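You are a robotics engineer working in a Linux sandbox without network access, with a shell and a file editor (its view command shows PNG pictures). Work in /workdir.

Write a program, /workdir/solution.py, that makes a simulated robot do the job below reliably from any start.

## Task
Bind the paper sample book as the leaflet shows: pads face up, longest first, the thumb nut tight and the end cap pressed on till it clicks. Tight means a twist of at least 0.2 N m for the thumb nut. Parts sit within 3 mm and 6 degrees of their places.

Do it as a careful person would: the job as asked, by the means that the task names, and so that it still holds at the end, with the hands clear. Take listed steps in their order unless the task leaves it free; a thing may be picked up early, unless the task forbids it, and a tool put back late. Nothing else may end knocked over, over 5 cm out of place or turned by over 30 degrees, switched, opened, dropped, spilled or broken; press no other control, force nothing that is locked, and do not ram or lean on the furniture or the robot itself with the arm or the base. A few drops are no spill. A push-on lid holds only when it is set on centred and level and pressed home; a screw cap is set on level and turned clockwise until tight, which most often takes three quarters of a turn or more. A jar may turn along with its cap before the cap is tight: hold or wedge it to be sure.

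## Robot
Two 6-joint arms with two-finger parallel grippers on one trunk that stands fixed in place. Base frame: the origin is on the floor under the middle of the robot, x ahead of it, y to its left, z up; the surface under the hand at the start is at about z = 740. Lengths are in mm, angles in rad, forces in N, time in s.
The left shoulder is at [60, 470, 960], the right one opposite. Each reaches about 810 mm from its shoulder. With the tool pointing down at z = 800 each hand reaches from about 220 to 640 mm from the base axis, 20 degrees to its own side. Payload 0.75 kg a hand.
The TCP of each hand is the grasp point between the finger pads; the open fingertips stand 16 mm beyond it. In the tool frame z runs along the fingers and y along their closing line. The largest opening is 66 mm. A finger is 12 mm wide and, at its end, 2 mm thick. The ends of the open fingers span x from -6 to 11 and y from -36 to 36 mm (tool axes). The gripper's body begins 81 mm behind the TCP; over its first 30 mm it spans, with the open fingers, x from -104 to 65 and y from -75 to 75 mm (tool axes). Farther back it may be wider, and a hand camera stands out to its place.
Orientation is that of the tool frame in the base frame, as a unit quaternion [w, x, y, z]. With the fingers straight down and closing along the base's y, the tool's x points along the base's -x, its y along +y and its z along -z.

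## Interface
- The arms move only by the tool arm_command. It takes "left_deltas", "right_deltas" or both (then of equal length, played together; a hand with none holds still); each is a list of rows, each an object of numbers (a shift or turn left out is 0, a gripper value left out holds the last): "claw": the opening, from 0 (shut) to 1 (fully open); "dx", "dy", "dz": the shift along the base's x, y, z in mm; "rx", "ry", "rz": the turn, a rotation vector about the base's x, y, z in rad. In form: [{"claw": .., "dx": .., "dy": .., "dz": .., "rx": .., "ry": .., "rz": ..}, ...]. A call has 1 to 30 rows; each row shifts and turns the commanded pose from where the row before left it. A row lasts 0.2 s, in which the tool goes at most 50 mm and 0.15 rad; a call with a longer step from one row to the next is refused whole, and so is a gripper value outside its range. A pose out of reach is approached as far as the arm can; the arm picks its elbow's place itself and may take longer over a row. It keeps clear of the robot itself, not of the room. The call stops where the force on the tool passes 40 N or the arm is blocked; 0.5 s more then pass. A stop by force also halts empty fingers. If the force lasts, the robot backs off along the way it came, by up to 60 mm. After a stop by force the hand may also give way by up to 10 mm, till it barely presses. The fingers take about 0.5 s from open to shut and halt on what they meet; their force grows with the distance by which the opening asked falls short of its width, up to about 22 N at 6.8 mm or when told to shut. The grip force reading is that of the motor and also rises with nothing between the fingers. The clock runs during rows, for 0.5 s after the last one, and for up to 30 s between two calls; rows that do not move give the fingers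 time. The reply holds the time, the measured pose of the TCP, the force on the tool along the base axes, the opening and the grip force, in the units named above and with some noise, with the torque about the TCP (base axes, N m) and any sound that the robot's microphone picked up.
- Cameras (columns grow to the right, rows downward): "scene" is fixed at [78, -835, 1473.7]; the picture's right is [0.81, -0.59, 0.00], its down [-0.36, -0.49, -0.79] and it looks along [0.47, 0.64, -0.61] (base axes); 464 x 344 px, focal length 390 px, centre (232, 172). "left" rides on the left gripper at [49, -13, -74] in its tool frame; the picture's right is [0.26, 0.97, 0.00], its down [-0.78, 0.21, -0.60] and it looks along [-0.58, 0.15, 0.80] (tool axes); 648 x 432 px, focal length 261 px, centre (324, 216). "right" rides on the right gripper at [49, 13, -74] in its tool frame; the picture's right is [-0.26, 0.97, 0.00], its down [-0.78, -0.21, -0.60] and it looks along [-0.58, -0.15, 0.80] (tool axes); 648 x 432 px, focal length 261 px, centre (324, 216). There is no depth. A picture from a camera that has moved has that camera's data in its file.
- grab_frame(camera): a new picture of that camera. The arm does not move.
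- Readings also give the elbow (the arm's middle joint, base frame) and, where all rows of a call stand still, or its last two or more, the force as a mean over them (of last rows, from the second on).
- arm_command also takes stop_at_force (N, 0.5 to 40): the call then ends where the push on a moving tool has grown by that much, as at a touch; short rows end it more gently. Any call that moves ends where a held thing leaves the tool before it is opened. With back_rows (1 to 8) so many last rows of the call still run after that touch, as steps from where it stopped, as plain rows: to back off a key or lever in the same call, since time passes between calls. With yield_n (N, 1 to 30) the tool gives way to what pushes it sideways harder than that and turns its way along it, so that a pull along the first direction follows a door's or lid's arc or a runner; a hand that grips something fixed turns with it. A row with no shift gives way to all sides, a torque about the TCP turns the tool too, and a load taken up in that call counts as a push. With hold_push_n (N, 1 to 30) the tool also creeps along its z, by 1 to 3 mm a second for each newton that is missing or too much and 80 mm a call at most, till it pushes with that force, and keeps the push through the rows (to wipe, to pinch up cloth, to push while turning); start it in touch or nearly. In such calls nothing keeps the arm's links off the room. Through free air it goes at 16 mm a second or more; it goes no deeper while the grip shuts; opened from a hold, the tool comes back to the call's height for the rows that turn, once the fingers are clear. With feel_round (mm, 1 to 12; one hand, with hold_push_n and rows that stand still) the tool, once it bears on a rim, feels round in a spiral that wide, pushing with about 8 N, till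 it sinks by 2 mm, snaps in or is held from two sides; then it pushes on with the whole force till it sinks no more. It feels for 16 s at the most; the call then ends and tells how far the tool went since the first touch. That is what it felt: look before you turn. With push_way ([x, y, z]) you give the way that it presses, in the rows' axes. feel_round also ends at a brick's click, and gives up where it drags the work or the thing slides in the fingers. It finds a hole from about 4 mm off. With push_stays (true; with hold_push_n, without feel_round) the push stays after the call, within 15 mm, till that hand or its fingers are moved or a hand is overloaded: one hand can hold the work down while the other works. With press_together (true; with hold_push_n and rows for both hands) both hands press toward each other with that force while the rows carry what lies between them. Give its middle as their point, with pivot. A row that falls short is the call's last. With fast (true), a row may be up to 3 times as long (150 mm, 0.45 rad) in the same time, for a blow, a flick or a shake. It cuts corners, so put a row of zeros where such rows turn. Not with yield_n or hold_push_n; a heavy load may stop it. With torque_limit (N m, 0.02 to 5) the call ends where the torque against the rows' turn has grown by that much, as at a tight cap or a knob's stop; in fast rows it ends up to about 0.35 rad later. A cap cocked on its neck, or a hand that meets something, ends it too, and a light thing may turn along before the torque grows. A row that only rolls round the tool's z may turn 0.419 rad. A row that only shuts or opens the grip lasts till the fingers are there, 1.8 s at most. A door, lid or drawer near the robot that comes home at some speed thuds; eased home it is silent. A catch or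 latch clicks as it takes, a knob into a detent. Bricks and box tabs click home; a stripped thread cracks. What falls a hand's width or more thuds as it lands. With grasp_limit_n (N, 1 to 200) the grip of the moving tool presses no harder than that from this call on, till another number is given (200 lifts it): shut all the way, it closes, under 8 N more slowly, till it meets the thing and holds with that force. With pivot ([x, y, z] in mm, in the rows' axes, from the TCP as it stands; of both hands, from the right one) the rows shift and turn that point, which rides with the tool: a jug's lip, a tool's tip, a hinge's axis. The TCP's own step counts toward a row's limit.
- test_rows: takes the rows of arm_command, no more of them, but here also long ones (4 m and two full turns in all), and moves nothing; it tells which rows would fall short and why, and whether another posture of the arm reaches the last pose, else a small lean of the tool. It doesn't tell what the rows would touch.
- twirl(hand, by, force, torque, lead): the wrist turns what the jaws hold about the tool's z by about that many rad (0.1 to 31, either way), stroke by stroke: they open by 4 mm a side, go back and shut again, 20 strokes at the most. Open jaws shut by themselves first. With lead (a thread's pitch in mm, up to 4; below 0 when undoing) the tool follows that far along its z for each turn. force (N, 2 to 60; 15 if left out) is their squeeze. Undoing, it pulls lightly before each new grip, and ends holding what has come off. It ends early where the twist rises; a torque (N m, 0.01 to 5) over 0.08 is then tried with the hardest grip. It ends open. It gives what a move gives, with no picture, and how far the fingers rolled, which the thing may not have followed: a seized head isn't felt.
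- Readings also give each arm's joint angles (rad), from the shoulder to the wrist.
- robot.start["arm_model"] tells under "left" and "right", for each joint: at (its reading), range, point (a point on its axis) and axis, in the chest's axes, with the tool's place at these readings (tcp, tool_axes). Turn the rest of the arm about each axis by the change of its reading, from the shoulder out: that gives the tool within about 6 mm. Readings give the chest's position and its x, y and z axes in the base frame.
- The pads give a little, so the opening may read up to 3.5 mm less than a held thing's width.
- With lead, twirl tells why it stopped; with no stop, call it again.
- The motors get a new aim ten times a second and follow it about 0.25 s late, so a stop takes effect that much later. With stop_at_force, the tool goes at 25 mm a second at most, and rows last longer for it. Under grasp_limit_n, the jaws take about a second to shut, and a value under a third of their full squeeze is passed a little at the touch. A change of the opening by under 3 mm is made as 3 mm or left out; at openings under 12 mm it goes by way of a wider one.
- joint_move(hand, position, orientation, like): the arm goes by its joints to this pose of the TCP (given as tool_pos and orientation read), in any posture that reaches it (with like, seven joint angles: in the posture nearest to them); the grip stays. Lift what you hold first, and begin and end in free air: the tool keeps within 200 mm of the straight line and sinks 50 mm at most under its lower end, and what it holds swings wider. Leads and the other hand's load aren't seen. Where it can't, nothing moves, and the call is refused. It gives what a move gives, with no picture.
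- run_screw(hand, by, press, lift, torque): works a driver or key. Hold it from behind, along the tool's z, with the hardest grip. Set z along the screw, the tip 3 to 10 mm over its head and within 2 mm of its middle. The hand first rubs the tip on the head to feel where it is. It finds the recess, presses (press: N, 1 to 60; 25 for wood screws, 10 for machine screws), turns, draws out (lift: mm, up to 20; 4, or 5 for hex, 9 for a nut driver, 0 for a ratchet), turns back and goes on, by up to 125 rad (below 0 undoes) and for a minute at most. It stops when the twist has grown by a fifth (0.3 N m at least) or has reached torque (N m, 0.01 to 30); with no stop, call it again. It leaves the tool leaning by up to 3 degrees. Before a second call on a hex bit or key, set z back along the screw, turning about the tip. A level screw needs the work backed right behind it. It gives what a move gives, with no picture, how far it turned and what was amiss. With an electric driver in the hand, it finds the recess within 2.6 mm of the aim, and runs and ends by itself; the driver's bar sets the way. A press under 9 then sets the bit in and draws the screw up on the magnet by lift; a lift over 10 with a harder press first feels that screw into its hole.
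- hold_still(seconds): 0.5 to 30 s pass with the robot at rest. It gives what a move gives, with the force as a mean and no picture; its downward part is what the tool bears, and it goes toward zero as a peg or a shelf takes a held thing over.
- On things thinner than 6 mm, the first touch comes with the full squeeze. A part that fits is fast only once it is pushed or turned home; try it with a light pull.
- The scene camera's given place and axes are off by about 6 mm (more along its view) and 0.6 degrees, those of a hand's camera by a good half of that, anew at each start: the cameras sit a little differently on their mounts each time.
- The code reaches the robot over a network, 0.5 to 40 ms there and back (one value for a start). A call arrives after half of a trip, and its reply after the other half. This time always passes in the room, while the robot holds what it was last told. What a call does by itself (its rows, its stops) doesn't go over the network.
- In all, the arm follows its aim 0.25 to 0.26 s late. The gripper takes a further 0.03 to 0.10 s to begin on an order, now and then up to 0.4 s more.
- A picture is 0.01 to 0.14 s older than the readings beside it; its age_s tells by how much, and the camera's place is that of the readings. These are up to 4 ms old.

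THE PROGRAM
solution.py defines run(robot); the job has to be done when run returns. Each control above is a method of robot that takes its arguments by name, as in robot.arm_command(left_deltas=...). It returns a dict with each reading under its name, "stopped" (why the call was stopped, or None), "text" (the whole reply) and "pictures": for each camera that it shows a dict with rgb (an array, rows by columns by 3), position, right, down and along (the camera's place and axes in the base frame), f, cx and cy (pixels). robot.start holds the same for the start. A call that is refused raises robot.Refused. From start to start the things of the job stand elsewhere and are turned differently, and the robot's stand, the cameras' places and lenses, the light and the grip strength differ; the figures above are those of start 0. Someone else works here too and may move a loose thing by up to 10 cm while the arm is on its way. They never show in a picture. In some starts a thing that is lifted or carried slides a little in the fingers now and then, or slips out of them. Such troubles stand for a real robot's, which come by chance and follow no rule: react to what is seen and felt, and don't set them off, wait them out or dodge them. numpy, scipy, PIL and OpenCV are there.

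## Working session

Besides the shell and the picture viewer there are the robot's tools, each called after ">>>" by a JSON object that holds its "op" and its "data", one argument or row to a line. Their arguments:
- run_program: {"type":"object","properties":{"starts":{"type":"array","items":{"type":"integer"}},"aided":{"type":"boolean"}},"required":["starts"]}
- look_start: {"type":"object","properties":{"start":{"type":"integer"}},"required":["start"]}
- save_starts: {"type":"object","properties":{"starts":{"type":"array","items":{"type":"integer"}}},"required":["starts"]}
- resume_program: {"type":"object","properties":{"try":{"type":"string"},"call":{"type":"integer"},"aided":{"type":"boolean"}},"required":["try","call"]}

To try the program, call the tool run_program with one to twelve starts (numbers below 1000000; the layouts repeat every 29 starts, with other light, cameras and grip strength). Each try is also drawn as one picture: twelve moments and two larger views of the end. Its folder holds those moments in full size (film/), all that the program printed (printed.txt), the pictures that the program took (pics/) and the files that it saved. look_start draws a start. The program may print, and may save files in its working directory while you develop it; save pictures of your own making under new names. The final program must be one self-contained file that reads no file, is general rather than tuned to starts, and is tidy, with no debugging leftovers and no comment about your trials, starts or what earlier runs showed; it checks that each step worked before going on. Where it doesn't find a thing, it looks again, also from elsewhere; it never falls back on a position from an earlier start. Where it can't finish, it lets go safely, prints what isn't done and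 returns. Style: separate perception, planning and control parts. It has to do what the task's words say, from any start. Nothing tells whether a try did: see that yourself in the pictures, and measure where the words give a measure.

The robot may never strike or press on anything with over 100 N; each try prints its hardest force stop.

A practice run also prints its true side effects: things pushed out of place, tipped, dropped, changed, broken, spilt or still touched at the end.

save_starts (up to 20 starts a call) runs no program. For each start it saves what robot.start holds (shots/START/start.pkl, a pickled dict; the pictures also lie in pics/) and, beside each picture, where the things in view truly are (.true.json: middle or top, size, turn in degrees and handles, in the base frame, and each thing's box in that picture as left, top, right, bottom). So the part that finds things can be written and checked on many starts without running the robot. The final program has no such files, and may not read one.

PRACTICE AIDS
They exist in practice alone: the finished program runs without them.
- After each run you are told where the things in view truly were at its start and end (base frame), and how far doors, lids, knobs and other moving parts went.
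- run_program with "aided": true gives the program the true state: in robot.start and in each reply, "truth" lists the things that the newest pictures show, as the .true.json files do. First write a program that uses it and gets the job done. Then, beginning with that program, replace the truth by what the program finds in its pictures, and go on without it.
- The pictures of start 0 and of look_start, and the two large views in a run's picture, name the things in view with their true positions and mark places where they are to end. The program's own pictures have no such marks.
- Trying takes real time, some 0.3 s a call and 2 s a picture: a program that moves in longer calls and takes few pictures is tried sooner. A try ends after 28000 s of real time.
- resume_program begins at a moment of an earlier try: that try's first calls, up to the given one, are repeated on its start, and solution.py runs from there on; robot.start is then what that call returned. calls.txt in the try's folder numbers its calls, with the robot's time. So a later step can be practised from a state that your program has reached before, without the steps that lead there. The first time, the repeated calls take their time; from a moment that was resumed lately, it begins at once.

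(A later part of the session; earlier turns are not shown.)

```bash
cd /workdir; ls; wc -l src/*; cat src/p70_task.py
```

```text
__pycache__
dev
mk.sh
old
pics
runs
shots
solution.py
src
start0
v
   178 src/p10_geometry.py
   214 src/p20_things.py
   394 src/p30_perception.py
   118 src/p40_world.py
   130 src/p45_eyes.py
   427 src/p50_planning.py
   175 src/p60_control.py
   529 src/p70_task.py
  2165 total


# =============================================================================
# The job: each step is tried, checked, and tried again where it went wrong.
# =============================================================================

PARKED = {"left": shift(290.0, 500.0, 1000.0) @ DOWN, "right": shift(290.0, -500.0, 1000.0) @ DOWN}
STROKE = 1.5 * np.pi  # an odd number of quarter turns, so that each new grip centres the nut the other way
TIGHT = 0.3  # N m; half as much again as is asked for, since the readings are rough


class Stuck(Exception):
    """The job cannot go on."""


class Binder:
    def __init__(self, robot):
        start = robot.start
        self.robot = robot
        self.world = World({hand: Chain(start["arm_model"][hand], start["chest position"]) for hand in PARKED})
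        self.arms = {hand: Arm(robot, hand, self.world) for hand in PARKED}
        self.eyes = Eyes(robot, self.world, self.arms)
        self.planner = Planner(self.world, self.eyes)
        self.to_do = list(PARTS)
        self.presses = dict.fromkeys(PARTS, 12.0)  # how far under a part's top the soft arm aims to slide it

    # ----- getting about -----

    def travel(self, arm, tool, slack=8.0):
        for _ in range(3):
            if all(arm.swing(q) for q in self.planner.path(arm, arm.chain.solve(tool)[0])):
                if length(difference(arm.tool(), tool)[:3]) > slack:
                    arm.move(tool, 120.0, free=False)
                return
            arm.move(self.planner.raised(arm.chain, arm.tool(), arm.tool()[2, 3] + 50.0), free=False)
        raise Stuck(f"the {arm.hand} arm's way is blocked")

    def rise(self, arm):
        """Goes straight up till the hand, and what it holds, is above the posts."""
        top = TABLE + BASE + TALL_POST + 36.0
        if arm.tool()[2, 3] < top - 3.0:
            arm.move(self.planner.raised(arm.chain, arm.tool(), top), 120.0, free=False)

    def park(self, arm):
        if length(arm.tool()[:3, 3] - PARKED[arm.hand][:3, 3]) > 60.0:
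            self.travel(arm, PARKED[arm.hand], 50.0)

    def use(self, hand):
        """The arm to work with, once the other is out of its way."""
        for arm in self.arms.values():
            if arm.hand != hand:
                self.park(arm)
        return self.arms[hand]

    def let_go(self, arm, opening=FULL_OPENING):
        arm.held = None
        arm.set_opening(opening)

    # ----- finding things -----

    def sweep(self, wanted, shifted=0.0, whole=False):
        """Looks over the table, strip by strip, till the wanted things are found."""
        taken = []
        for hand, tool in self.planner.sweep(shifted, [arm.hand for arm in self.arms.values() if arm.held]):
            arm = self.use(hand)
            self.travel(arm, tool, 50.0)
            picture = self.eyes.picture(arm)
            self.eyes.survey(arm, picture, THINGS)
            taken += [] if arm.held else [(arm, arm.q, picture)]
            if not whole and all(thing in self.world.poses for thing in wanted):
                break
        for arm, q, picture in taken:
            picture.camera = arm.chain.tool(q) @ self.world.mounts[arm.hand]
            self.eyes.floor.note(picture)

    def find(self, thing):
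        for shifted in (0.0, 60.0, -45.0):
            if thing not in self.world.poses:
                self.sweep([thing], shifted)
            if thing not in self.world.poses and thing is not STAND:
                self.world.fallen.add(thing)
        if thing not in self.world.poses:
            raise Stuck(f"the {thing.name} is nowhere to be seen")

    def looks(self, arm, thing, near=None, close=True):
        """Pictures that show a thing: a close one, then two from farther off and from different sides."""
        if not arm.held and arm.opening < FULL_OPENING - 5.0:
            arm.set_opening(FULL_OPENING)
        tried = []
        for wide in (False, True, True)[not close:]:
            views = [T for T in self.planner.views(arm, thing, near, wide=wide)
                     if all(length(difference(T, other)[3:]) > 0.9 for other in tried)]
            if views:
                tried += views[:wide]
                self.travel(arm, views[0])
                picture = self.eyes.picture(arm)
                if self.eyes.locate(arm, picture, thing, strict=wide):
                    yield picture

    def inspect(self, arm, thing, near=None, close=True):
        """A picture that shows a thing; without one, the thing counts as lost."""
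        picture = next(self.looks(arm, thing, near, close), None)
        if picture is None:
            self.world.forget(thing)
        return picture

    def seek(self, arm, part, last):
        """Looks for a part that has fallen from a pose."""
        self.world.fallen.add(part)
        self.world.put(part, level(*last[:2, 3], TABLE, heading(last)), World.UNKNOWN)
        self.inspect(arm, part, close=False)

    # ----- moving things -----

    def haul(self, arm, goal):
        """Moves against a drag, which makes the soft arm trail."""
        trail = arm.move(goal, 40.0, free=False)[:2]
        if 3.0 < length(trail) < 25.0:
            arm.move(shift(*-trail) @ goal, 40.0, free=False)

    def bring_stand(self):
        """Makes sure that a hand reaches the posts."""
        for _ in range(5):
            self.find(STAND)
            if any(self.planner.can_bind(hand, self.world.poses[STAND]) for hand in self.arms):
                return
            if not self.move_stand():
                break
        raise Stuck("the stand's posts are out of reach")

    def move_stand(self, wanted=None):
        """Drags the stand within reach, and clear of wanted tool poses; tells whether there is a way to."""
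        plan = self.planner.drag(wanted)
        if plan is None:
            return False
        arm = self.use(plan[0])
        if self.inspect(arm, STAND, plan[1]):
            plan = self.planner.drag(wanted)
            if plan and plan[0] == arm.hand:
                self.drag_stand(arm, *plan[1:])
        return True

    def drag_stand(self, arm, tool, step, end):
        arm.set_opening(24.0)
        self.travel(arm, backed(tool, HOVER))
        self.straddle(arm, tool)
        arm.set_opening(0.0)
        if arm.opening > POST.size[0] / 2:
            self.haul(arm, shift(*step) @ arm.tool())
            self.world.put(STAND, end, [5.0, 5.0, 1.0, 0.01, 0.01, 0.5])
        arm.set_opening(24.0)
        arm.move(backed(arm.tool(), HOVER), free=False)
        self.inspect(arm, STAND)

    def look_round(self, arm, part, near):
        """A picture of a part, in which its neighbours and the rests about it are found too."""
        picture = self.inspect(arm, part, near)
        if picture:
            self.eyes.survey(arm, picture, [thing for thing in self.world.poses if thing is not part])
            self.eyes.rails = picture.rails()
        return picture

    def free(self, part, waiting):
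        """Sees to a part that no hand can take: the stand gets out of its way, or it is slid to a better place."""
        if part.body.round or self.planner.pull(part, waiting) is None:
            wanted = self.planner.hindered(part)
            if wanted is not None and not self.planner.serves(self.world.poses[STAND], wanted) and self.move_stand(wanted):
                return
        hand, touch = self.planner.fingertips_on(part)
        arm, before = self.use(hand), self.world.poses[part]
        self.world.loosen(part, [5.0] * 3 + [0.1] * 3)
        if self.look_round(arm, part, touch) and length(difference(self.world.poses[part], before)[:2]) < 20.0:
            plan = self.planner.pull(part, waiting)
            if plan and plan.blocker:
                self.attempt(plan.blocker, (*waiting, part))
            elif plan and plan.hand == arm.hand:
                self.pull(arm, part, plan)

    def pull(self, arm, part, plan):
        """Slides a part with the fingertips on its top; where they slip, they press harder the next time."""
        goal = shift(*plan.step) @ self.world.poses[part]
        arm.set_opening(plan.opening)
        self.travel(arm, shift(z=25.0) @ plan.tool)
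        arm.move(shift(z=8.0) @ plan.tool, 50.0)
        arm.move(shift(z=-3.0) @ plan.tool, 30.0, free=False)
        self.haul(arm, shift(*plan.step) @ shift(z=-self.presses[part]) @ plan.tool)
        arm.move(shift(z=30.0) @ arm.tool(), free=False)
        self.world.put(part, goal, [8.0, 8.0, 1.0, 0.01, 0.01, 0.1])
        self.planner.setbacks.pop(part, None)
        if self.inspect(arm, part) and length(difference(self.world.poses[part], goal)[:2]) > length(plan.step) / 2:
            self.presses[part] = min(self.presses[part] + 6.0, 24.0)

    def approach(self, arm, part, route, to_posts):
        """Goes over a part and looks at it and its neighbours from there; gives the route that then holds."""
        if not self.look_round(arm, part, self.world.poses[part] @ route.grasp.tool):
            return None
        for _ in range(4):
            route = self.planner.route(part, [arm.hand], to_posts, route.grasp)
            if route is None:
                break
            hover = backed(self.world.poses[part] @ route.grasp.tool, HOVER)
            gap = difference(hover, arm.tool())
            if length(gap[:3]) < 25.0 and length(gap[3:]) < 0.2:
                return route
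            self.travel(arm, hover)
            if not self.eyes.locate(arm, self.eyes.picture(arm), part):
                return route
        return None

    def straddle(self, arm, tool):
        """Brings the open fingers down round a part; tells whether they got there."""
        if length(arm.move(backed(tool, 14.0))[:3]) > 15.0:
            return False
        for _ in range(3):
            if length(arm.move(backed(tool, 7.0), 40.0)[:2]) < 2.0:
                break
        high = arm.move(tool, 30.0, free=False)[2]
        if high > 1.0:
            arm.lower(min(high, 6.0))
        return (arm.tool() - tool)[2, 3] < 3.5

    def pick(self, arm, part, grasp):
        """Takes up a part; tells whether it sits in the fingers."""
        lay = self.world.poses[part]
        on_another = carry(lay, part.hull())[:, 2].min() > REST + 5.0
        tool = shift(z=2.5 * on_another) @ lay @ grasp.tool
        if grasp.opening < arm.opening - 3.0:
            arm.set_opening(grasp.opening)
        if self.straddle(arm, tool):
            arm.set_opening(0.0)
            if -2.5 < grasp.width - arm.opening < 5.0:
                self.world.forget(part)
                self.world.floors[part] = TABLE
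                arm.held, arm.grip = part, inverse(arm.tool()) @ lay
                arm.grip[1, 3] = inverse(grasp.tool)[1, 3]
                arm.move(self.planner.lifted(arm), free=False)
                if self.eyes.measure_grip(arm, self.eyes.picture(arm)) or part.body.round:
                    return True
                arm.move(tool, 40.0, free=False)
            self.let_go(arm, grasp.opening)
        arm.move(backed(tool, HOVER), free=False)
        self.world.put(part, lay, [8.0] * 3 + [0.1] * 3)
        return False

    def put_down(self, arm, spot):
        part = arm.held
        self.travel(arm, shift(z=35.0) @ spot @ inverse(arm.grip))
        self.eyes.measure_grip(arm, self.eyes.picture(arm))
        arm.move(shift(z=10.0) @ spot @ inverse(arm.grip))
        arm.move(shift(z=0.3) @ spot @ inverse(arm.grip), 30.0, free=False)
        self.world.put(part, arm.tool() @ arm.grip, [3.0] * 3 + [0.03] * 3)
        self.let_go(arm, arm.opening + 20.0)
        arm.move(backed(arm.tool(), HOVER), free=False)
        if slope(spot) > 0.1 or part in self.world.fallen:
            self.seek(arm, part, spot)

    def set_aside(self, arm):
        """Puts the held part down on a free spot, so that it can be taken anew."""
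        self.rise(arm)
        spot = self.planner.aside(self.use(arm.hand))
        if spot is None:
            raise Stuck(f"there is no room to put the {arm.held.name} down")
        self.put_down(arm, spot)

    # ----- binding -----

    def over_posts(self, arm, height, aside=(0.0, 0.0), turn=0.0):
        """The tool pose that has the held part in line with the posts, at a height over the base."""
        seat = self.world.poses[STAND] @ level(*aside, height, turn)
        if arm.held.body.round:
            return self.planner.upright(arm.hand, seat[:3, 3], 0.0) @ shift(*-arm.grip[:3, 3])
        return seat @ inverse(arm.grip)

    def offset(self, arm):
        """The held part's pose in the stand's frame."""
        return inverse(self.world.poses[STAND]) @ arm.tool() @ arm.grip

    def on_post(self, arm, height=TALL_POST - 2.3, hole=0):
        """Whether the tall post passes through the held part, and one of its holes is below a height."""
        T = self.offset(arm)
        return (length(T[:2, 3]) < min(9.0, 0.45 * arm.held.size[1]) and slope(T) < 0.2
                and T[2, 3] + hole * POST_PITCH * T[2, 0] < height)

    def reached(self, arm, height, hole=0):
        """Looks whether the held part has got down the posts to a height, and where that has left the stand."""
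        picture = self.eyes.picture(arm)
        self.eyes.measure_grip(arm, picture)
        self.eyes.follow_stand(arm, picture, self.offset(arm)[:2, 3] * self.on_post(arm))
        return self.on_post(arm, height + 2.2, hole)

    def aim(self, arm):
        """Sees the stand and the held part in one picture, from just beside the posts; tells whether it can go on."""
        for attempt in range(6):
            tools = np.array([self.over_posts(arm, TALL_POST + high, far * way[:2])
                              for high in (22.0, 36.0) for far in (14.0, 28.0, 45.0, 70.0) for way in circle(8)])
            views = self.planner.views(arm, STAND, self.over_posts(arm, TALL_POST), tools)
            if not views:
                break
            self.travel(arm, views[attempt % len(views)], 5.0)
            picture = self.eyes.picture(arm)
            self.eyes.measure_grip(arm, picture)
            if self.eyes.confirm(arm, picture, STAND):
                ends = [self.over_posts(arm, z) for z in (TALL_POST + 8.0, release_height(arm.held, arm.grip))]
                return np.isfinite(strain(arm.chain, np.array(ends), 8.0)).all()
            if attempt % 2:
                helper = next(hand for hand in self.arms if hand != arm.hand)
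                self.inspect(self.use(helper), STAND, close=False)
                self.find(STAND)
                self.use(arm.hand)
        return False

    def line_up(self, arm):
        """Brings the held part to where a turn of the shoulder alone sets it on the tall post."""
        goal, hole = self.over_posts(arm, TALL_POST), arm.grip[:3, 3]
        q = arm.chain.solve(goal)[0]
        q[1] += 8.0 / arm.chain.jacobian(q)[2, 1]
        low = TALL_POST + 8.0 - self.offset(arm)[2, 3]
        if low > 0.0:
            arm.move(shift(z=low + 4.0) @ arm.tool(), free=False)
        arm.move(arm.chain.tool(q), 60.0)
        for allowed in np.linspace(0.5, 1.0, 5):
            wrist = arm.turns_to(goal, hole) * [0, 0, 0, 1, 1, 1]
            miss = length(arm.chain.jacobian(arm.q)[:3] @ wrist)
            if miss > 3.5 or self.offset(arm)[2, 3] < TALL_POST + 2.5:
                arm.move(arm.chain.tool(q), 30.0)
            elif miss > allowed:
                arm.turn(wrist)
            else:
                break

    def mounted(self, arm):
        """Whether the held part looks to be on the tall post and, but for the cap, slides on down it."""
        if not self.reached(arm, TALL_POST - 4.5):
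            return False
        if arm.held is CAP or self.on_post(arm, TALL_POST - 10.0):
            return True
        return arm.move(self.over_posts(arm, TALL_POST - 14.0), 40.0, free=False)[2] < 7.5

    def mount(self, arm):
        """Gets the held part's hole onto the tall post: by sight, and by feel where that is not enough."""
        for _ in range(3):
            if not self.aim(arm):
                return False
            self.line_up(arm)
            arm.lower(self.offset(arm)[2, 3] - TALL_POST + 4.5)
            short = self.offset(arm)[2, 3] - TALL_POST
            if short > 0.8:  # the joint's friction has held it back
                arm.lower(2.0 * short + 9.0)
            if self.mounted(arm):
                return True
            arm.feel_round()
            if self.mounted(arm):
                return True
            self.rise(arm)
        return False

    def thread(self, arm):
        """Brings a pad, the cover or the plate from the tall post's tip down both posts."""
        past, turns = SHORT_POST - 4.5, [0.0, 0.0, 0.03, -0.03, 0.065, -0.065]
        through = self.on_post(arm, past, 1)
        while not through:
            if not (turns and self.on_post(arm)):
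                return False
            turn = turns.pop(0)
            arm.move(self.over_posts(arm, SHORT_POST + 4.0, turn=turn), 50.0, free=False)
            arm.move(self.over_posts(arm, SHORT_POST - 7.0, turn=turn), 20.0, free=False)
            through = self.reached(arm, past, 1)
            if not through and self.on_post(arm, SHORT_POST + 4.0):
                arm.feel_round()
                through = self.reached(arm, past, 1)
        if arm.move(self.over_posts(arm, release_height(arm.held, arm.grip)), 50.0, free=False)[2] > 10.0:
            arm.feel_round()
        return True

    def slip_on(self, arm):
        """Brings the nut down to just over the thread."""
        if not self.on_post(arm, THREAD_START + 12.0):
            arm.move(self.over_posts(arm, THREAD_START + 2.0), 30.0, free=False)
        return True

    def press_on(self, arm):
        """Presses the cap home, harder and harder till it clicks."""
        arm.lower(max(0.0, self.offset(arm)[2, 3] - SEATS[CAP]))
        for force in (10.0, 16.0, 23.0, 30.0):
            if "snap" not in arm.heard:
                arm.press(force)
        return "snap" in arm.heard

    def regrip(self, arm, nut):
        """Shuts the fingers on the nut where it is seen near a guess, in the stand's frame; gives that pose."""
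        for _ in range(3):
            picture = self.eyes.picture(arm)
            self.eyes.follow_stand(arm, picture)
            seen = self.eyes.on_stand(arm, picture, NUT, nut, [2.0, 2.0, 3.0] + [0.005] * 3)
            nut = nut if seen is None else shift(*seen[:3, 3])
            goal = self.planner.upright(arm.hand, carry(self.world.poses[STAND] @ nut, NUT_GRIP * UP), arm.q[5])
            if np.abs(difference(goal, arm.tool())[:3]).max() < 1.5:
                break
            arm.move(goal, 30.0)
        arm.relax(0.3)
        arm.set_opening(0.0)
        return nut if NUT.size[0] - arm.opening < 8.0 else None

    def stroke(self, arm, friction):
        """Turns the nut clockwise through one stroke, in small steps while it bears; tells whether it is tight."""
        while arm.q[5] < STROKE / 2 - 0.1 and not arm.roll(STROKE / 2 - arm.q[5], torque_limit=0.12):
            twists = []
            while arm.q[5] < STROKE / 2 + 0.45 and (len(twists) < 4 or np.mean(twists[-4:]) > 0.1):
                arm.roll(0.03)
                twists.append(arm.twist() - friction)
                if sum(twists[-3:]) / 3 > TIGHT or sum(twists[-12:]) / 12 > 0.8 * TIGHT:
                    return True
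                if len(twists) > 30:
                    return False
        return False

    def tighten(self, arm):
        """Screws down the nut that lies loose on the thread; tells whether it was there."""
        nut, frictions = shift(z=THREAD_START), []
        for _ in range(20):
            arm.relax()
            arm.roll(-STROKE / 2 - arm.q[5], 0.4)
            frictions.append(-arm.twist())
            nut = self.regrip(arm, nut)
            tight = nut is not None and self.stroke(arm, max(0.0, np.mean(frictions)))
            seated = tight and nut[2, 3] < SEATS[NUT] + 2.5
            if tight and not seated:  # it binds on the thread: back off and start it anew
                arm.roll(-STROKE / 2 - arm.q[5])
            self.let_go(arm, NUT.size[0] + 18.0)
            if seated or nut is None:
                return seated
        raise Stuck("the thumb nut does not get tight")

    def check_seat(self, arm, part):
        """Looks whether a pad, the cover or the plate lies in its place on the stand."""
        for picture in self.looks(arm, STAND):
            seen = self.eyes.on_stand(arm, picture, part, self.eyes.bound[part], [0.5, 0.5, 2.0, 0.02, 0.02, 0.02])
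            if seen is not None and in_place(part, seen):
                return True
        return False

    def finish(self, arm):
        """Lets go of a part that is on the posts and sees it home; tells whether it is."""
        part = arm.held
        self.let_go(arm, part.size[1] + 19.0)
        self.eyes.bound[part] = shift(z=SEATS[part])
        home = self.tighten(arm) if part is NUT else part is not CAP or "snap" in arm.heard
        self.rise(arm)
        if home and (part.body.round or self.check_seat(arm, part)):
            return True
        stand, seat = self.world.poses[STAND], self.eyes.bound.pop(part)
        self.world.put(part, stand @ seat, World.UNKNOWN)
        if self.inspect(arm, part) and not part.body.round and in_place(part, inverse(stand) @ self.world.poses[part]):
            self.world.forget(part)
            self.eyes.bound[part] = seat
        return part in self.eyes.bound

    def recover(self, arm):
        """Sees to a part that has left the fingers; tells whether it ends in its place."""
        if STAND in self.world.poses and self.on_post(arm):
            return self.finish(arm)
        part, last = arm.held, arm.tool() @ arm.grip
        self.let_go(arm)
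        self.seek(arm, part, last)
        return False

    def attempt(self, part, waiting=()):
        """Takes a part one stage on: nearer, to a handier spot, or to its place; tells whether it is there.

        Where other parts are waiting for it to be out of their way, it goes to a free spot only.
        """
        self.bring_stand()
        self.find(part)
        planned = self.planner.route(part, list(self.arms), not waiting)
        if planned is None:
            self.free(part, waiting)
            return False
        arm = self.use(planned.hand)
        route = self.approach(arm, part, planned, not waiting)
        if route is None or not self.pick(arm, part, route.grasp):
            self.planner.setbacks.setdefault(part, []).append(route or planned)
            return False
        self.planner.setbacks.pop(part, None)
        if route.spot is not None:
            self.put_down(arm, route.spot)
            return False
        arm.heard = ""
        if self.mount(arm) and {NUT: self.slip_on, CAP: self.press_on}.get(part, self.thread)(arm):
            return self.finish(arm)
        self.set_aside(arm)
        return False

    def bind(self, part):
        for _ in range(16):
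            try:
                home = self.attempt(part)
            except Dropped as drop:
                home = self.recover(*drop.args)
            if home:
                return
        raise Stuck(f"the {part.name} would not go on")

    def work(self):
        self.sweep(THINGS, whole=True)
        while self.to_do:
            self.bind(self.to_do[0])
            del self.to_do[0]

    def withdraw(self):
        """Puts down what is still held and takes the hands away."""
        for arm in self.arms.values():
            with suppress(Stuck, Dropped):
                if arm.held:
                    self.set_aside(arm)
            with suppress(Stuck, Dropped):
                self.rise(arm)
                self.park(arm)


def run(robot):
    binder = Binder(robot)
    try:
        binder.work()
    except Stuck as trouble:
        print(f"Stopped, because {trouble}. Not done: {', '.join(part.name for part in binder.to_do)}.")
    else:
        print("The book is bound.")
    finally:
        binder.withdraw()
```

```bash
cd /workdir; cat src/p50_planning.py src/p60_control.py
```

```text
# =============================================================================
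# Planning: grasps, clearance, routes for the parts, and places to look from.
# =============================================================================

FULL_OPENING = 66.0
DOWN = pose(np.diag([-1.0, 1.0, -1.0]))  # fingers straight down, the camera toward -x
TIP_CORNERS = np.array([[7.7, 0.0, 15.8], [-2.5, 0.0, 15.0]])
HAND_BODY = np.array([[-104.0, -75.0, -220.0], [65.0, 75.0, -81.0]])
CAMERA_BODY = np.array([[45.0, -40.0, -81.0], [72.0, 40.0, -68.0]])
HAND_CORNERS = np.array([[0.0, 75, -81], [0, -75, -81], [55, 0, -65], [-104, 0, -111], [-28, 0, -81], [0, 36, 10], [0, -36, 10]])
TRUNK = (192.0, 866.0)  # the robot keeps its hands ahead of this x while they are below this z
HOVER = 45.0
NUT_GRIP = 20.5  # height of the TCP over the nut's underside as it is turned


@dataclass(eq=False)
class Grasp:
    tool: np.ndarray  # in the part's frame
    width: float
    cost: float
    binding: bool  # whether the part can go on the posts in this grasp
    up: np.ndarray  # the part's direction that has to point up

    @property
    def opening(self):
        return min(FULL_OPENING, self.width + 18.0)


def grasps_for(part):
    """Edge grasps: the tool leans about its closing line, away from the camera's side if positive."""
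    body, (long, wide, thick), middle = part.body, part.size, part.body.middle[2]
    if body.round:
        holds = [(0.0, turn, wide, True) for turn in np.arange(24) * np.pi / 12]
    else:
        spots = [3.0, POST_PITCH / 2] + ([25.0] if part is PLATE else [body.middle[0], body.high[0] - 14.0])
        holds = [(x, turn, wide, x in spots[:2]) for x in spots for turn in (0.0, np.pi)]
        holds += [(body.middle[0], turn, long, False) for turn in (-np.pi / 2, np.pi / 2) if long < 60.0]
    quarters = range(4) if body.round else (0, 2) if part.labelled else (0,)  # by which the part may have tumbled
    grasps = []
    for (x, turn, width, binding), quarter, lean in product(holds, quarters, np.arange(-0.8, 0.7, 0.2).round(1)):
        if quarter:
            depth, cost, binding = min(4.0, thick / 2 - 0.3), 2.0 * (0.8 - abs(lean)), False
        else:
            depth = middle - (max(2.0, body.low[2] - 0.5) if body.round else 0.3)
            cost = 2.0 * (lean - 0.2 * (not body.round)) ** 2 + abs(x - body.middle[0]) / 60.0
            binding &= lean == 0.0 if body.round else abs(lean) < 0.5
        stance = shift(x, 0.0, middle) @ spin(2, turn) @ spin(1, quarter * np.pi / 2)
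        aslant = spin(1, lean) @ DOWN @ shift(0.0 if body.round else -FINGERTIP[0])
        back = (-depth - carry(aslant, TIP_CORNERS)[:, 2].min()) / np.cos(lean)
        grasps.append(Grasp(stance @ aslant @ shift(z=-back), width, cost, binding, stance[:3, 2]))
    return grasps


def strain(chain, tools, reserve=14.0):
    """How near tool poses come to the arm's limits and singularities; infinite beyond them."""
    q, spare = chain.solve(tools)
    corners = HAND_CORNERS @ np.swapaxes(tools[..., :3, :3], -1, -2) + tools[..., None, :3, 3]
    apart = np.minimum((corners[..., ::2] - TRUNK).max(axis=-1).min(axis=-1),
                       length(tools[..., :2, 3] - chain.base[:2, 3]) - 215.0)
    room = np.minimum(q - chain.limits[:, 0], chain.limits[:, 1] - q)
    room[..., 4] = np.minimum(room[..., 4], q[..., 4] - 0.2)
    cost = (np.exp(-np.maximum(room, 0.0) / 0.15).sum(axis=-1) + np.exp(-np.maximum(spare, 0.0) / 30.0)
            + np.exp(-np.maximum(apart, 0.0) / 15.0) + 0.2 * q[..., 3] ** 2)
    return np.where((room.min(axis=-1) > 0.025) & (spare > reserve) & (apart > 0.0) & (np.abs(q[..., 3]) < 2.0), cost, np.inf)


def clearance(tools, opening, points, shut=None, load=None):
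    """Least distance from the hand at these poses to the points, the table and the leaflet at its back.

    The fingers count from their opening to shut; load is a held part and its pose in the tool frame.
    """
    tools = tools.reshape(-1, 4, 4)
    corners = np.array(list(product(*HAND_BODY.T)) + list(product(*CAMERA_BODY.T)))
    if load:
        corners = np.vstack([corners, carry(load[1], np.array(list(product(*zip(load[0].body.low, load[0].body.high)))))])
    corners = corners @ tools[:, :3, :3].transpose(0, 2, 1) + tools[:, None, :3, 3]
    height = corners[..., 2] - TABLE
    least = np.minimum(height, 0.8 * (735.0 + 0.7 * height - corners[..., 0])).min(axis=1)
    if len(points) == 0:
        return least

    def outside(box, spots):
        return np.maximum(box[0] - spots, spots - box[1]).max(axis=-1)

    seen = (points.astype(np.float32) - tools[:, None, :3, 3]) @ tools[:, :3, :3]
    x, y, back = seen[..., 0], np.abs(seen[..., 1]), FINGERTIP[2] - seen[..., 2]
    inner = np.reshape(opening if shut is None else shut, (-1, 1)) / 2
    outer = np.reshape(opening, (-1, 1)) / 2 + 3.0
    fingers = np.max([-back, -3.0 - 0.36 * back - x, x - 8.0 - 0.2 * back, inner - y, y - outer - 0.43 * back], axis=0)
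    gaps = [fingers, outside(HAND_BODY, seen), outside(CAMERA_BODY, seen)]
    if load:
        gaps.append(load[0].body.outside(carry(inverse(load[1]), seen)))
    return np.minimum(least, np.min(gaps, axis=(0, 2)))


def backed(tools, distance):
    return tools @ shift(z=-distance)


def sight(target, turn, lean, distance, angle=0.3):
    """A tool pose whose camera has the target at a distance, and at an angle from the fingers' direction."""
    ahead = np.array([49.0 - distance * np.sin(angle), 0.0, -75.0 + distance * np.cos(angle)])
    return shift(*target) @ spin(2, turn) @ spin(1, lean) @ DOWN @ shift(*-ahead)


def release_height(part, grip=None):
    """A part is let go just over its seat, with the fingertips clear of that and the hand clear of the tall post."""
    tips = 0.0 if grip is None else carry(inverse(grip), TIP_CORNERS)[:, 2].min()
    return max(SEATS[part] + 1.5, 8.0) + max(0.0, -tips)


@dataclass
class Route:
    hand: str
    grasp: Grasp
    cost: float
    spot: np.ndarray = None  # where the part is put down on its way; None if it goes to the posts


@dataclass
class Pull:
    hand: str
    tool: np.ndarray  # with the fingertips on the part's top
    opening: float
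    step: np.ndarray
    blocker: Thing  # what has to be taken out of the way first, if anything


class Planner:
    def __init__(self, world, eyes):
        self.world, self.eyes = world, eyes
        self.grasps = {part: grasps_for(part) for part in PARTS + [POST]}
        self.setbacks = {}  # part: routes that have failed on it where it lies
        self.overlooked = []

    def obstacles(self, without=(), near=None, within=260.0):
        places = [(thing, T) for thing, T in self.eyes.places() if thing not in (*without, *self.overlooked)]
        points = np.vstack([carry(T, solid.skin()) for thing, T in places for solid in thing.solids] + [np.zeros((0, 3))])
        return points if near is None else points[length(points[:, :2] - near[:2]) < within]

    def pick_costs(self, hand, part, T, points=None):
        """What each of a part's grasps costs a hand where the part lies at T, among obstacles if those are given."""
        chain, grasps = self.world.chain(hand), self.grasps[part]
        held = np.array([grasp.tool for grasp in grasps])
        tools = T @ held
        costs = strain(chain, tools) + 0.3 * strain(chain, backed(tools, HOVER), 6.0) + [grasp.cost for grasp in grasps]
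        upward = np.array([grasp.up for grasp in grasps]) @ T[2, :3]
        costs[upward < upward.max() - 0.02] = np.inf
        for failed in self.setbacks.get(part, []):
            alike = np.abs(held[:, :3, 1] @ failed.grasp.tool[:3, 1]) > 0.9
            costs += 2.0 * alike + 2.0 * (hand == failed.hand) + [grasp is failed.grasp for grasp in grasps]
        fit = np.flatnonzero(np.isfinite(costs))
        if len(fit) and points is not None:
            tools = tools[fit]
            openings, widths = np.array([[grasps[k].opening, grasps[k].width] for k in fit]).T
            foot = carry(T, part.hull())[:, 2].min()
            room = clearance(tools, openings, points if foot > REST - 6.0 else np.vstack([points, self.eyes.rails]), widths)
            tips = (tools[:, 2, :3] @ TIP_CORNERS.T).min(axis=1) + tools[:, 2, 3] - np.abs(tools[:, 2, 1]) * openings / 2
            sunk = np.maximum(0.0, min(TABLE, foot) - tips)
            costs[fit] += np.where((room > 1.0) & (sunk < 2.6), 4.0 * np.exp(-np.abs(room) / 4.0) + 1.5 * sunk, np.inf)
        return costs

    def bind_costs(self, hand, part, stand):
        """What it costs a hand to bring a part down the posts in each of its grasps."""
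        chain, grasps = self.world.chain(hand), self.grasps[part]
        held = np.array([grasp.tool for grasp in grasps])
        costs = np.where([grasp.binding for grasp in grasps], 0.0, np.inf)
        for height in (release_height(part), TALL_POST + 25.0):
            if part.body.round:
                costs += strain(chain, self.upright(hand, carry(stand, height * UP) + held[0, 2, 3] * UP, 0.0))
            else:
                costs += strain(chain, stand @ shift(z=height) @ held)
        if not part.body.round:
            costs += 1.5 * (held[:, 0, 0] > 0)  # the tall post is best seen on the camera's side
            costs += (held @ np.r_[FINGERTIP, 1.0])[:, 0] / 8.0  # a touch on the post tilts a part that is held far from it
        return costs

    def upright(self, hand, point, roll):
        """The tool straight down at a point, with its last joint at the given angle."""
        T = shift(*point) @ DOWN
        return T @ spin(2, roll - self.world.chain(hand).solve(T)[0][5])

    def can_bind(self, hand, stand):
        return all(np.isfinite(self.bind_costs(hand, part, stand)).any() for part in (SLABS[0], PLATE, NUT))

    def route(self, part, hands, to_posts=True, favoured=None):
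        """The cheapest way for one of the hands to take a part to the posts, or else to a handier spot."""
        stand, T, grasps = self.world.poses[STAND], self.world.poses[part], self.grasps[part]
        bonus = [2.0 * (grasp is favoured) for grasp in grasps]
        picks = {hand: self.pick_costs(hand, part, T, self.obstacles([part], T[:3, 3])) - bonus for hand in hands}
        routes = []
        for hand in hands if to_posts else ():
            costs = picks[hand] + self.bind_costs(hand, part, stand)
            routes.append(Route(hand, grasps[costs.argmin()], costs.min()))
        if all(route.cost > 12.0 for route in routes):
            spots, spot_costs = self.spots(part, T)
            for hand in hands:
                for k in np.argsort(picks[hand])[:40]:
                    if 8.0 + picks[hand][k] < min([route.cost for route in routes] + [np.inf]) and len(spots):
                        cost, spot = self.landing(hand, part, inverse(grasps[k].tool), spots, spot_costs)
                        routes.append(Route(hand, grasps[k], 8.0 + picks[hand][k] + cost, spot))
        return min((route for route in routes if np.isfinite(route.cost)), key=lambda route: route.cost, default=None)

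    def aside(self, arm):
        """Where to let go of the held part, as it now sits in the fingers; None if there is no room."""
        spots, costs = self.spots(arm.held, arm.tool())
        return self.landing(arm.hand, arm.held, arm.grip, spots, np.minimum(costs, 30.0))[1]

    def landing(self, hand, part, grip, spots, spot_costs):
        """The cost and the pose in which a hand best lets a part go on one of the spots.

        Where the hand cannot set it level, it stands tipped about the closing line and falls the rest.
        """
        hull, points, held = part.hull(), self.obstacles([part]), inverse(grip)
        steps = 9 if part.body.round else 6
        for tip in sorted(0.2 * np.arange(-steps, steps + 1), key=abs):
            turn = pose(rotation(tip * grip[1, :3]))
            foot = hull[carry(turn, hull)[:, 2].argmin()]
            tipped = shift(*foot[:2]) @ turn @ shift(*-foot)
            tool = shift(z=TABLE) @ tipped @ held
            lift = max(0.0, TABLE - carry(tool, TIP_CORNERS)[:, 2].min(), 8.0 - clearance(tool, FULL_OPENING, [])[0])
            if lift < 5.0:
                poses = spots @ shift(z=lift) @ tipped
                costs = spot_costs + strain(self.world.chain(hand), poses @ held) + 4.0 * abs(tip) + lift / 3.0
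                for k in np.argsort(costs)[:10]:
                    if np.isfinite(costs[k]) and clearance(poses[k] @ held, FULL_OPENING, points)[0] > 4.0:
                        return costs[k], poses[k]
        return np.inf, None

    def spots(self, part, near):
        """Free places on the table from which a hand can bind the part, and their costs."""
        body = part.body
        yaws = np.arange(12) * np.pi / 6
        spots = np.array([level(x, y, TABLE, yaw) for x in np.arange(260.0, 520.0, 24.0)
                          for y in np.arange(-480.0, 481.0, 24.0) for yaw in yaws]) @ shift(-body.middle[0])
        outline = body.skin()[::3] @ spots[:, :3, :3].transpose(0, 2, 1) + spots[:, None, :3, 3]
        room = self.eyes.floor.room(outline, self.obstacles([part])).min(axis=1)
        spots, room = spots[room > 18.0], room[room > 18.0]
        costs = np.full(len(spots), np.inf)
        if STAND not in self.world.poses:
            return spots, costs
        for hand in self.world.nominal:
            bind = self.bind_costs(hand, part, self.world.poses[STAND])
            bind = np.minimum(bind, bind.min() + 9.0)  # in another grasp the hand has to move it once more
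            for k in np.argsort(bind)[:1 if body.round else None]:
                if np.isfinite(bind[k]):
                    grasp = self.grasps[part][k]
                    costs = np.minimum(costs, bind[k] + grasp.cost + strain(self.world.chain(hand), spots @ grasp.tool, 20.0))
        costs += 4.0 * np.exp(-(room - 22.0) / 15.0) + length(spots[:, :2, 3] - near[:2, 3]) / 500.0
        costs += 3.0 * np.exp(-(length(spots[:, :2, 3] - self.world.poses[STAND][:2, 3]) - 60.0) / 30.0)
        return spots, costs

    def fingertips_on(self, part):
        """The hand nearest to a part, and its pose with the fingertips on the part's top if it reaches there."""
        T = self.world.poses[part]
        top = carry(T, part.body.middle + part.size[2] / 2 * UP)
        hand = min(self.world.nominal, key=lambda h: length(top - self.world.nominal[h].base[:3, 3]))
        chain = self.world.chain(hand)
        outward = np.arctan2(*(top - chain.base[:3, 3])[1::-1])
        leans, turns = np.array(list(product(np.arange(-0.9, 0.0, 0.1), np.arange(-2, 4) * np.pi / 6))).T
        tools = shift(*top) @ spin(2, outward + turns) @ spin(1, leans) @ DOWN @ shift(*-TIP_CORNERS[0])
        costs = (3.0 * strain(chain, tools, 6.0) + strain(chain, shift(z=25.0) @ tools, 3.0) - leans + 0.5 * np.abs(turns)
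                 + np.exp(-clearance(tools, 20.0, self.obstacles([part], top)) / 3.0))
        return hand, tools[costs.argmin()] if np.isfinite(costs.min()) else None
< truncated lines 267-331 >
...d((cost + abs(wrap(heading(T) - heading(stand))), x, 8.0 * step * way, T))
                    break
        stack = max([20.0] + [T[2, 3] + part.body.high[2] + 3.0 for part, T in self.eyes.bound.items()])
        for _, x, step, T in sorted(options, key=lambda option: option[0])[:20]:
            if x > 0.0 and stack > SHORT_POST - 15.0:
                continue
            post, points, choices = stand @ shift(x, 0.0, stack), self.obstacles(), []
            points = points[POST.body.outside(carry(inverse(post), points)) > 1.0]
            for hand in self.world.nominal:
                costs = self.pick_costs(hand, POST, post, points) + self.pick_costs(hand, POST, shift(*step) @ post)
                costs -= [3.0 * abs((post @ grasp.tool)[:3, 1] @ unit(step)) for grasp in self.grasps[POST]]  # a jaw pushes it
                choices.append((costs.min(), hand, self.grasps[POST][costs.argmin()]))
            cost, hand, grasp = min(choices, key=lambda choice: choice[0])
            if np.isfinite(cost) and any(self.can_bind(hand, T) for hand in self.world.nominal):
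                return hand, post @ grasp.tool, step, T
        return None

    def lifted(self, arm):
        """The tool pose that has a part just taken up in free air, off the posts if it hung on them."""
        tool, stand = arm.tool(), self.world.poses[STAND]
        posts = carry(inverse(tool @ arm.grip) @ stand, np.array([[0.0, 0.0, 0.0], [POST_PITCH, 0.0, 0.0]]))
        posts[:, 2] = arm.held.body.middle[2]
        if arm.held.body.outside(posts).min() < 0.0:
            return shift(z=stand[2, 3] + TALL_POST + 20.0 - (tool @ arm.grip)[2, 3]) @ tool
        for inward in (0.0, 6.0, 12.0):
            lifted = shift(*inward * unit(arm.chain.base[:2, 3] - tool[:2, 3]), 35.0) @ tool
            if np.isfinite(strain(arm.chain, lifted)):
                break
        return lifted

    @staticmethod
    def raised(chain, tool, z, spare=6.0):
        """A tool pose lifted to a height, and drawn in as far as it must be to stay within reach."""
        T = shift(z=z - tool[2, 3]) @ tool
        T[:2, 3] += unit(chain.base[:2, 3] - T[:2, 3]) * max(0.0, spare - chain.solve(T)[1])
        return T

    def path(self, arm, goal):
        """Postures by which an arm gets to a goal posture without touching anything."""
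        chain, points = arm.chain, self.obstacles([arm.held])
        load = arm.held and (arm.held, arm.grip)

        def room(a, b):
            postures = np.linspace(a, b, int(np.abs(b - a).max() / 0.07) + 2)
            from_ends = np.minimum(np.abs(postures - a), np.abs(postures - b))[:, :3].max(axis=1)
            postures[:, 1] += np.minimum(0.4 * from_ends, 0.05)  # under way the shoulder sags
            return clearance(np.array([chain.tool(q) for q in postures]), arm.opening, points, load=load).min()

        def high(q, z):
            T = chain.tool(q)
            if T[2, 3] > z - 10.0:
                return q
            up = chain.solve(self.raised(chain, T, z, 20.0))[0]
            return up if np.abs(up - q)[[3, 5]].max() < 0.8 else np.r_[up[:3], q[3:]]

        wanted = min(25.0, room(arm.q, arm.q) - 3.0, room(goal, goal) - 3.0)
        for z in (0.0, 840.0, 890.0, 930.0, 970.0, 1020.0):
            first, last = high(arm.q, z), high(goal, z)
            for way in ([first, goal], [last, goal], [first, last, goal]):
                way = [b for a, b in zip([arm.q] + way, way) if a is not b]
                if all(room(a, b) >= wanted for a, b in zip([arm.q] + way, way)):
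                    return way
        return way

    def views(self, arm, thing, near, tools=None, wide=False):
        """Tool poses from which a hand sees a thing well, the best and nearest to the pose near first."""
        chain, T = arm.chain, self.world.poses[thing]
        if tools is None:
            target = carry(T, np.array([14.0, 0.0, 50.0]) if thing is STAND else thing.body.middle)
            if near is not None and length(near[:2, 3] - target[:2]) < 90.0:
                target[:2] = (target[:2] + near[:2, 3]) / 2
            tools = np.array([sight(target, turn, lean, distance) for turn in np.arange(12) * np.pi / 6
                              for lean in (0.3, 0.0, -0.3) for distance in ((260.0, 330.0) if wide else (150.0, 200.0, 280.0))])
            tools = tools if near is None or wide else np.vstack([[backed(near, HOVER)], tools])
        q = arm.q if near is None else chain.solve(near)[0]
        costs = 0.1 * strain(chain, tools) + 0.1 * length((chain.solve(tools)[0] - q) * [2, 2, 2, 1, 1, 1])
        load = arm.held and (arm.held, arm.grip)
        points = self.obstacles([arm.held], T[:3, 3], 400.0)
        view, rated = self.eyes.view(arm), []
        for k in np.argsort(costs)[:30]:
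            if np.isfinite(costs[k]) and clearance(tools[k], arm.opening, points, load=load)[0] > 14.0:
                view.camera = tools[k] @ self.world.mounts[arm.hand]
                rated.append((costs[k] + view.doubt(self.eyes.look_of(thing), T, self.eyes.screens(thing, arm, tools[k])), k))
        return [tools[k] for _, k in sorted(rated)]

    def sweep(self, shifted=0.0, busy=()):
        """Hands and tool poses from which the whole table is seen, strip by strip; busy hands are the last choice."""
        rows = (300.0, 400.0, 500.0, 600.0, 700.0)
        for usual, y, xs in (("left", 230.0, rows), ("right", -110.0, rows[::-1]), ("right", -460.0, rows)):
            for x in xs:
                target = np.array([x + shifted, y + shifted, TABLE])
                tools = np.array([sight(target, shifted / 150.0, lean, 410.0, 0.2) for lean in np.arange(0.2, -0.7, -0.1)])
                for hand in sorted(self.world.nominal, key=lambda hand: (hand in busy, hand != usual)):
                    costs = strain(self.world.chain(hand), tools) + 0.15 * np.arange(len(tools))
                    if np.isfinite(costs.min()):
                        yield hand, tools[costs.argmin()]
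                        break


# =============================================================================
# Control: one soft arm, moved to true poses with its joints' friction made up for.
# =============================================================================

ROW_TIME = 0.2
# Per joint: how far the command lies beyond the joint at rest, and the half width of its friction band.
FRICTION = np.array([[0.0, 2.5], [-20.0, 18.0], [-5.0, 4.5], [0.0, 3.0], [-3.0, 3.5], [0.0, 3.0]]) * 1e-3
SLIP = np.array([1.5, 2.0, 3.5, 3.0, 3.5, 3.0]) * 1e-3  # how far from that a joint may come to rest


class Dropped(Exception):
    """The held part has left the fingers."""


class Arm:
    def __init__(self, robot, hand, world):
        self.robot, self.hand, self.world = robot, hand, world
        self.nominal = world.nominal[hand]
        self.held, self.grip = None, None  # the part in the fingers and its pose in the tool frame
        self.heard = ""
        self.lag = FRICTION.copy()
        self.lag_doubt = np.array([np.diag(d) ** 2 for d in ([2, 1], [8, 4], [4, 1.5], [2, 1], [3, 1], [2, 1])]) * 1e-6
        self.read(robot.start)
        self.command = self.nominal.tool(self.q)
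        self.synced = False  # whether the robot's commanded pose is known to be that
        self.swaying = False

    def read(self, reply):
        """Takes as joint angles those that best agree with both the read angles and the read tool pose."""
        w, x, y, z = reply[self.hand + "_orientation"]
        read = pose(Rotation.from_quat([x, y, z, w]).as_matrix(), reply[self.hand + "_tool_pos"])
        q = self.nominal.angles(reply[self.hand + "_joint angles"])
        weights = np.repeat([1 / 0.15, 1 / 0.0007], 3)
        A = np.vstack([self.nominal.jacobian(q) * weights[:, None], np.eye(6) / 0.0006])
        b = np.r_[difference(read, self.nominal.tool(q)) * weights, np.zeros(6)]
        self.q = q + np.linalg.lstsq(A, b, rcond=None)[0]
        self.opening = reply[self.hand + "_grip_width"]
        self.reply = reply
        self.heard += str(reply.get("heard", ""))

    def take(self, reply, guided=False):
        """Takes in the reply to a motion, which the robot may have guided by force; tells whether it ran through."""
        self.read(reply)
        if reply["stopped"] or guided:
            self.command, self.synced = self.nominal.tool(self.q), False
        if self.held and self.opening < min(self.held.size[:2]) - 8.0:
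            raise Dropped(self)
        return not reply["stopped"]

    @property
    def chain(self):
        return self.world.chain(self.hand)

    def tool(self):
        return self.chain.tool(self.q)

    def aim(self, q, way):
        return q + self.lag[:, 0] + way * self.lag[:, 1]

    def learn(self, aim, way):
        """Updates the friction model from where a free move has ended."""
        for j, doubt in enumerate(self.lag_doubt):
            doubt += np.diag([0.0005, 0.0]) ** 2
            if way[j]:
                h = np.array([1.0, way[j]])
                variance = h @ doubt @ h + SLIP[j] ** 2
                surprise = np.clip(aim[j] - self.q[j] - h @ self.lag[j], -3.0 * variance ** 0.5, 3.0 * variance ** 0.5)
                gain = doubt @ h / variance
                self.lag[j] += gain * surprise
                doubt -= np.outer(gain, h @ doubt)
        self.lag[:, 1] = np.clip(self.lag[:, 1], 0.4 * FRICTION[:, 1], 2.0 * FRICTION[:, 1])

    def swing(self, q, splits=2):
        """Goes by the joints to a posture; this also sets the commanded pose anew."""
        way = np.where(np.abs(q - self.q) > 0.02, np.sign(q - self.q), 0.0)
        way[1] = -1.0 * way.any()  # the shoulder may end on either side of its friction: rather too high than too low
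        aim = np.clip(self.aim(q, way), *self.nominal.limits.T)
        command, far = self.nominal.tool(aim), np.abs(q - self.q)[1:3].sum()
        x, y, z, w = Rotation.from_matrix(command[:3, :3]).as_quat().tolist()
        try:
            reply = self.robot.joint_move(hand=self.hand, position=command[:3, 3].tolist(), orientation=[w, x, y, z],
                                          like=self.nominal.reading(aim))
        except self.robot.Refused:
            return splits > 0 and self.swing((self.q + q) / 2, splits - 1) and self.swing(q, splits - 1)
        self.command, self.synced, self.swaying = command, True, True
        self.lag_doubt[:, 0, 0] += (0.5 * SLIP) ** 2
        self.lag_doubt[1] += (0.015 * far) ** 2 * np.array([[1.0, -0.7], [-0.7, 1.0]])
        return self.take(reply)

    def come_to_rest(self):
        if self.swaying:
            self.swaying = False
            self.take(self.robot.hold_still(seconds=0.5))

    def relax(self, push=0.0):
        """Takes the load off the joints' friction, but for a share of it by which the shoulder pushes down."""
        self.follow([self.q], False, push * np.eye(6)[1])

    def move(self, goal, speed=80.0, free=True):
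        """Moves the tool along a straight line; free tells that it should touch nothing."""
        chain, start = self.chain, self.tool()
        gap = difference(goal, start)
        count = int(max(length(gap[:3]), 200.0 * length(gap[3:])) / (speed * ROW_TIME)) + 1
        self.follow([chain.solve(blend(start, goal, (k + 1) / count))[0] for k in range(count)], free)
        return difference(self.tool(), goal)

    def turn(self, turns, speed=30.0, free=True):
        """Turns some joints and leaves the others to their friction, which is the finest way to move."""
        count = int(length(self.chain.jacobian(self.q)[:3] @ turns) / (speed * ROW_TIME)) + 1
        self.follow(list(np.linspace(self.q, self.q + turns, count + 1)[1:]), free)

    def roll(self, angle, step=0.14, **options):
        """Turns the last joint's command on, and no other; tells whether nothing stopped it."""
        step = step if self.synced else min(step, 0.14)
        count = int(abs(angle) / step) + 1
        row = dict(zip(("rx", "ry", "rz"), (self.command[:3, 2] * angle / count).tolist()))
        self.command = self.command @ spin(2, angle)
        return self.send([row] * count + [{"dz": 0.0}], **options)

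    def twist(self):
        """The torque with which what is held resists a clockwise turn."""
        return -np.dot(self.reply[self.hand + "_ft_torque"], self.nominal.tool(self.q)[:3, 2])

    def press(self, force):
        """Pushes along the fingers for a while."""
        self.send([{"dz": 0.0}] * 12, hold_push_n=force)

    def feel_round(self):
        """Feels in a small spiral for the place where what is held sinks."""
        self.send([{"dz": 0.0}] * 3, hold_push_n=8.0, feel_round=4.0, push_way=[0.0, 0.0, -1.0])

    def lower(self, drop, speed=20.0):
        """Lowers the tool by the shoulder alone."""
        self.turn(np.eye(6)[1] * -drop / self.chain.jacobian(self.q)[2, 1], speed, free=False)

    def turns_to(self, goal, point):
        """Turns of the shoulder and the wrist that put a point of the tool, and its roll, as at a goal pose."""
        chain, q, joints = self.chain, self.q.copy(), [1, 3, 4, 5]
        for _ in range(3):
            tool, J = chain.tool(q), chain.jacobian(q)
            J[:3] += np.cross(J[3:].T, tool[:3, :3] @ point).T
            miss = np.r_[carry(goal, point) - carry(tool, point), difference(goal, tool)[5]]
            q[joints] += np.linalg.solve(J[[0, 1, 2, 5]][:, joints], miss)
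        return q - self.q

    def follow(self, postures, free, sense=0.0):
        """Goes through postures, one a row; sense tells which way joints that stay are to push."""
        if not self.synced:
            self.swing(self.q, 0)
        steps = np.diff([self.q] + postures, axis=0)
        ways = np.where(np.abs(steps) > 3e-4 / len(steps), np.sign(steps), sense)
        aims = [self.aim(self.q, 0.8 * ways[0])] + [self.aim(q, way) for q, way in zip(postures, ways)]
        rows = []
        for aim in aims:
            command = self.nominal.tool(aim)
            step = difference(command, self.command)
            parts = int(max(length(step[:3]) / 49.0, length(step[3:]) / 0.148)) + 1
            rows += [dict(zip(("dx", "dy", "dz", "rx", "ry", "rz"), (step / parts).tolist()))] * parts
            self.command = command
        ended = self.send(rows + [{"dz": 0.0}])
        if ended and free and self.synced and self.nominal.solve(self.command)[1] > 20.0:
            self.learn(aims[-1], ways[-1])

    def send(self, rows, **options):
        """Plays rows; tells whether all of them ran."""
        self.swaying = False
        return all(self.take(self.robot.arm_command(**{self.hand + "_deltas": rows[first:first + 30]}, **options),
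                             "hold_push_n" in options) for first in range(0, len(rows), 30))

    def set_opening(self, opening):
        for _ in range(2):  # fingertips that rub on something may halt the call, which then eases the arm
            if self.send([{"claw": float(np.clip(opening / FULL_OPENING, 0.0, 1.0))}]):
                break
```

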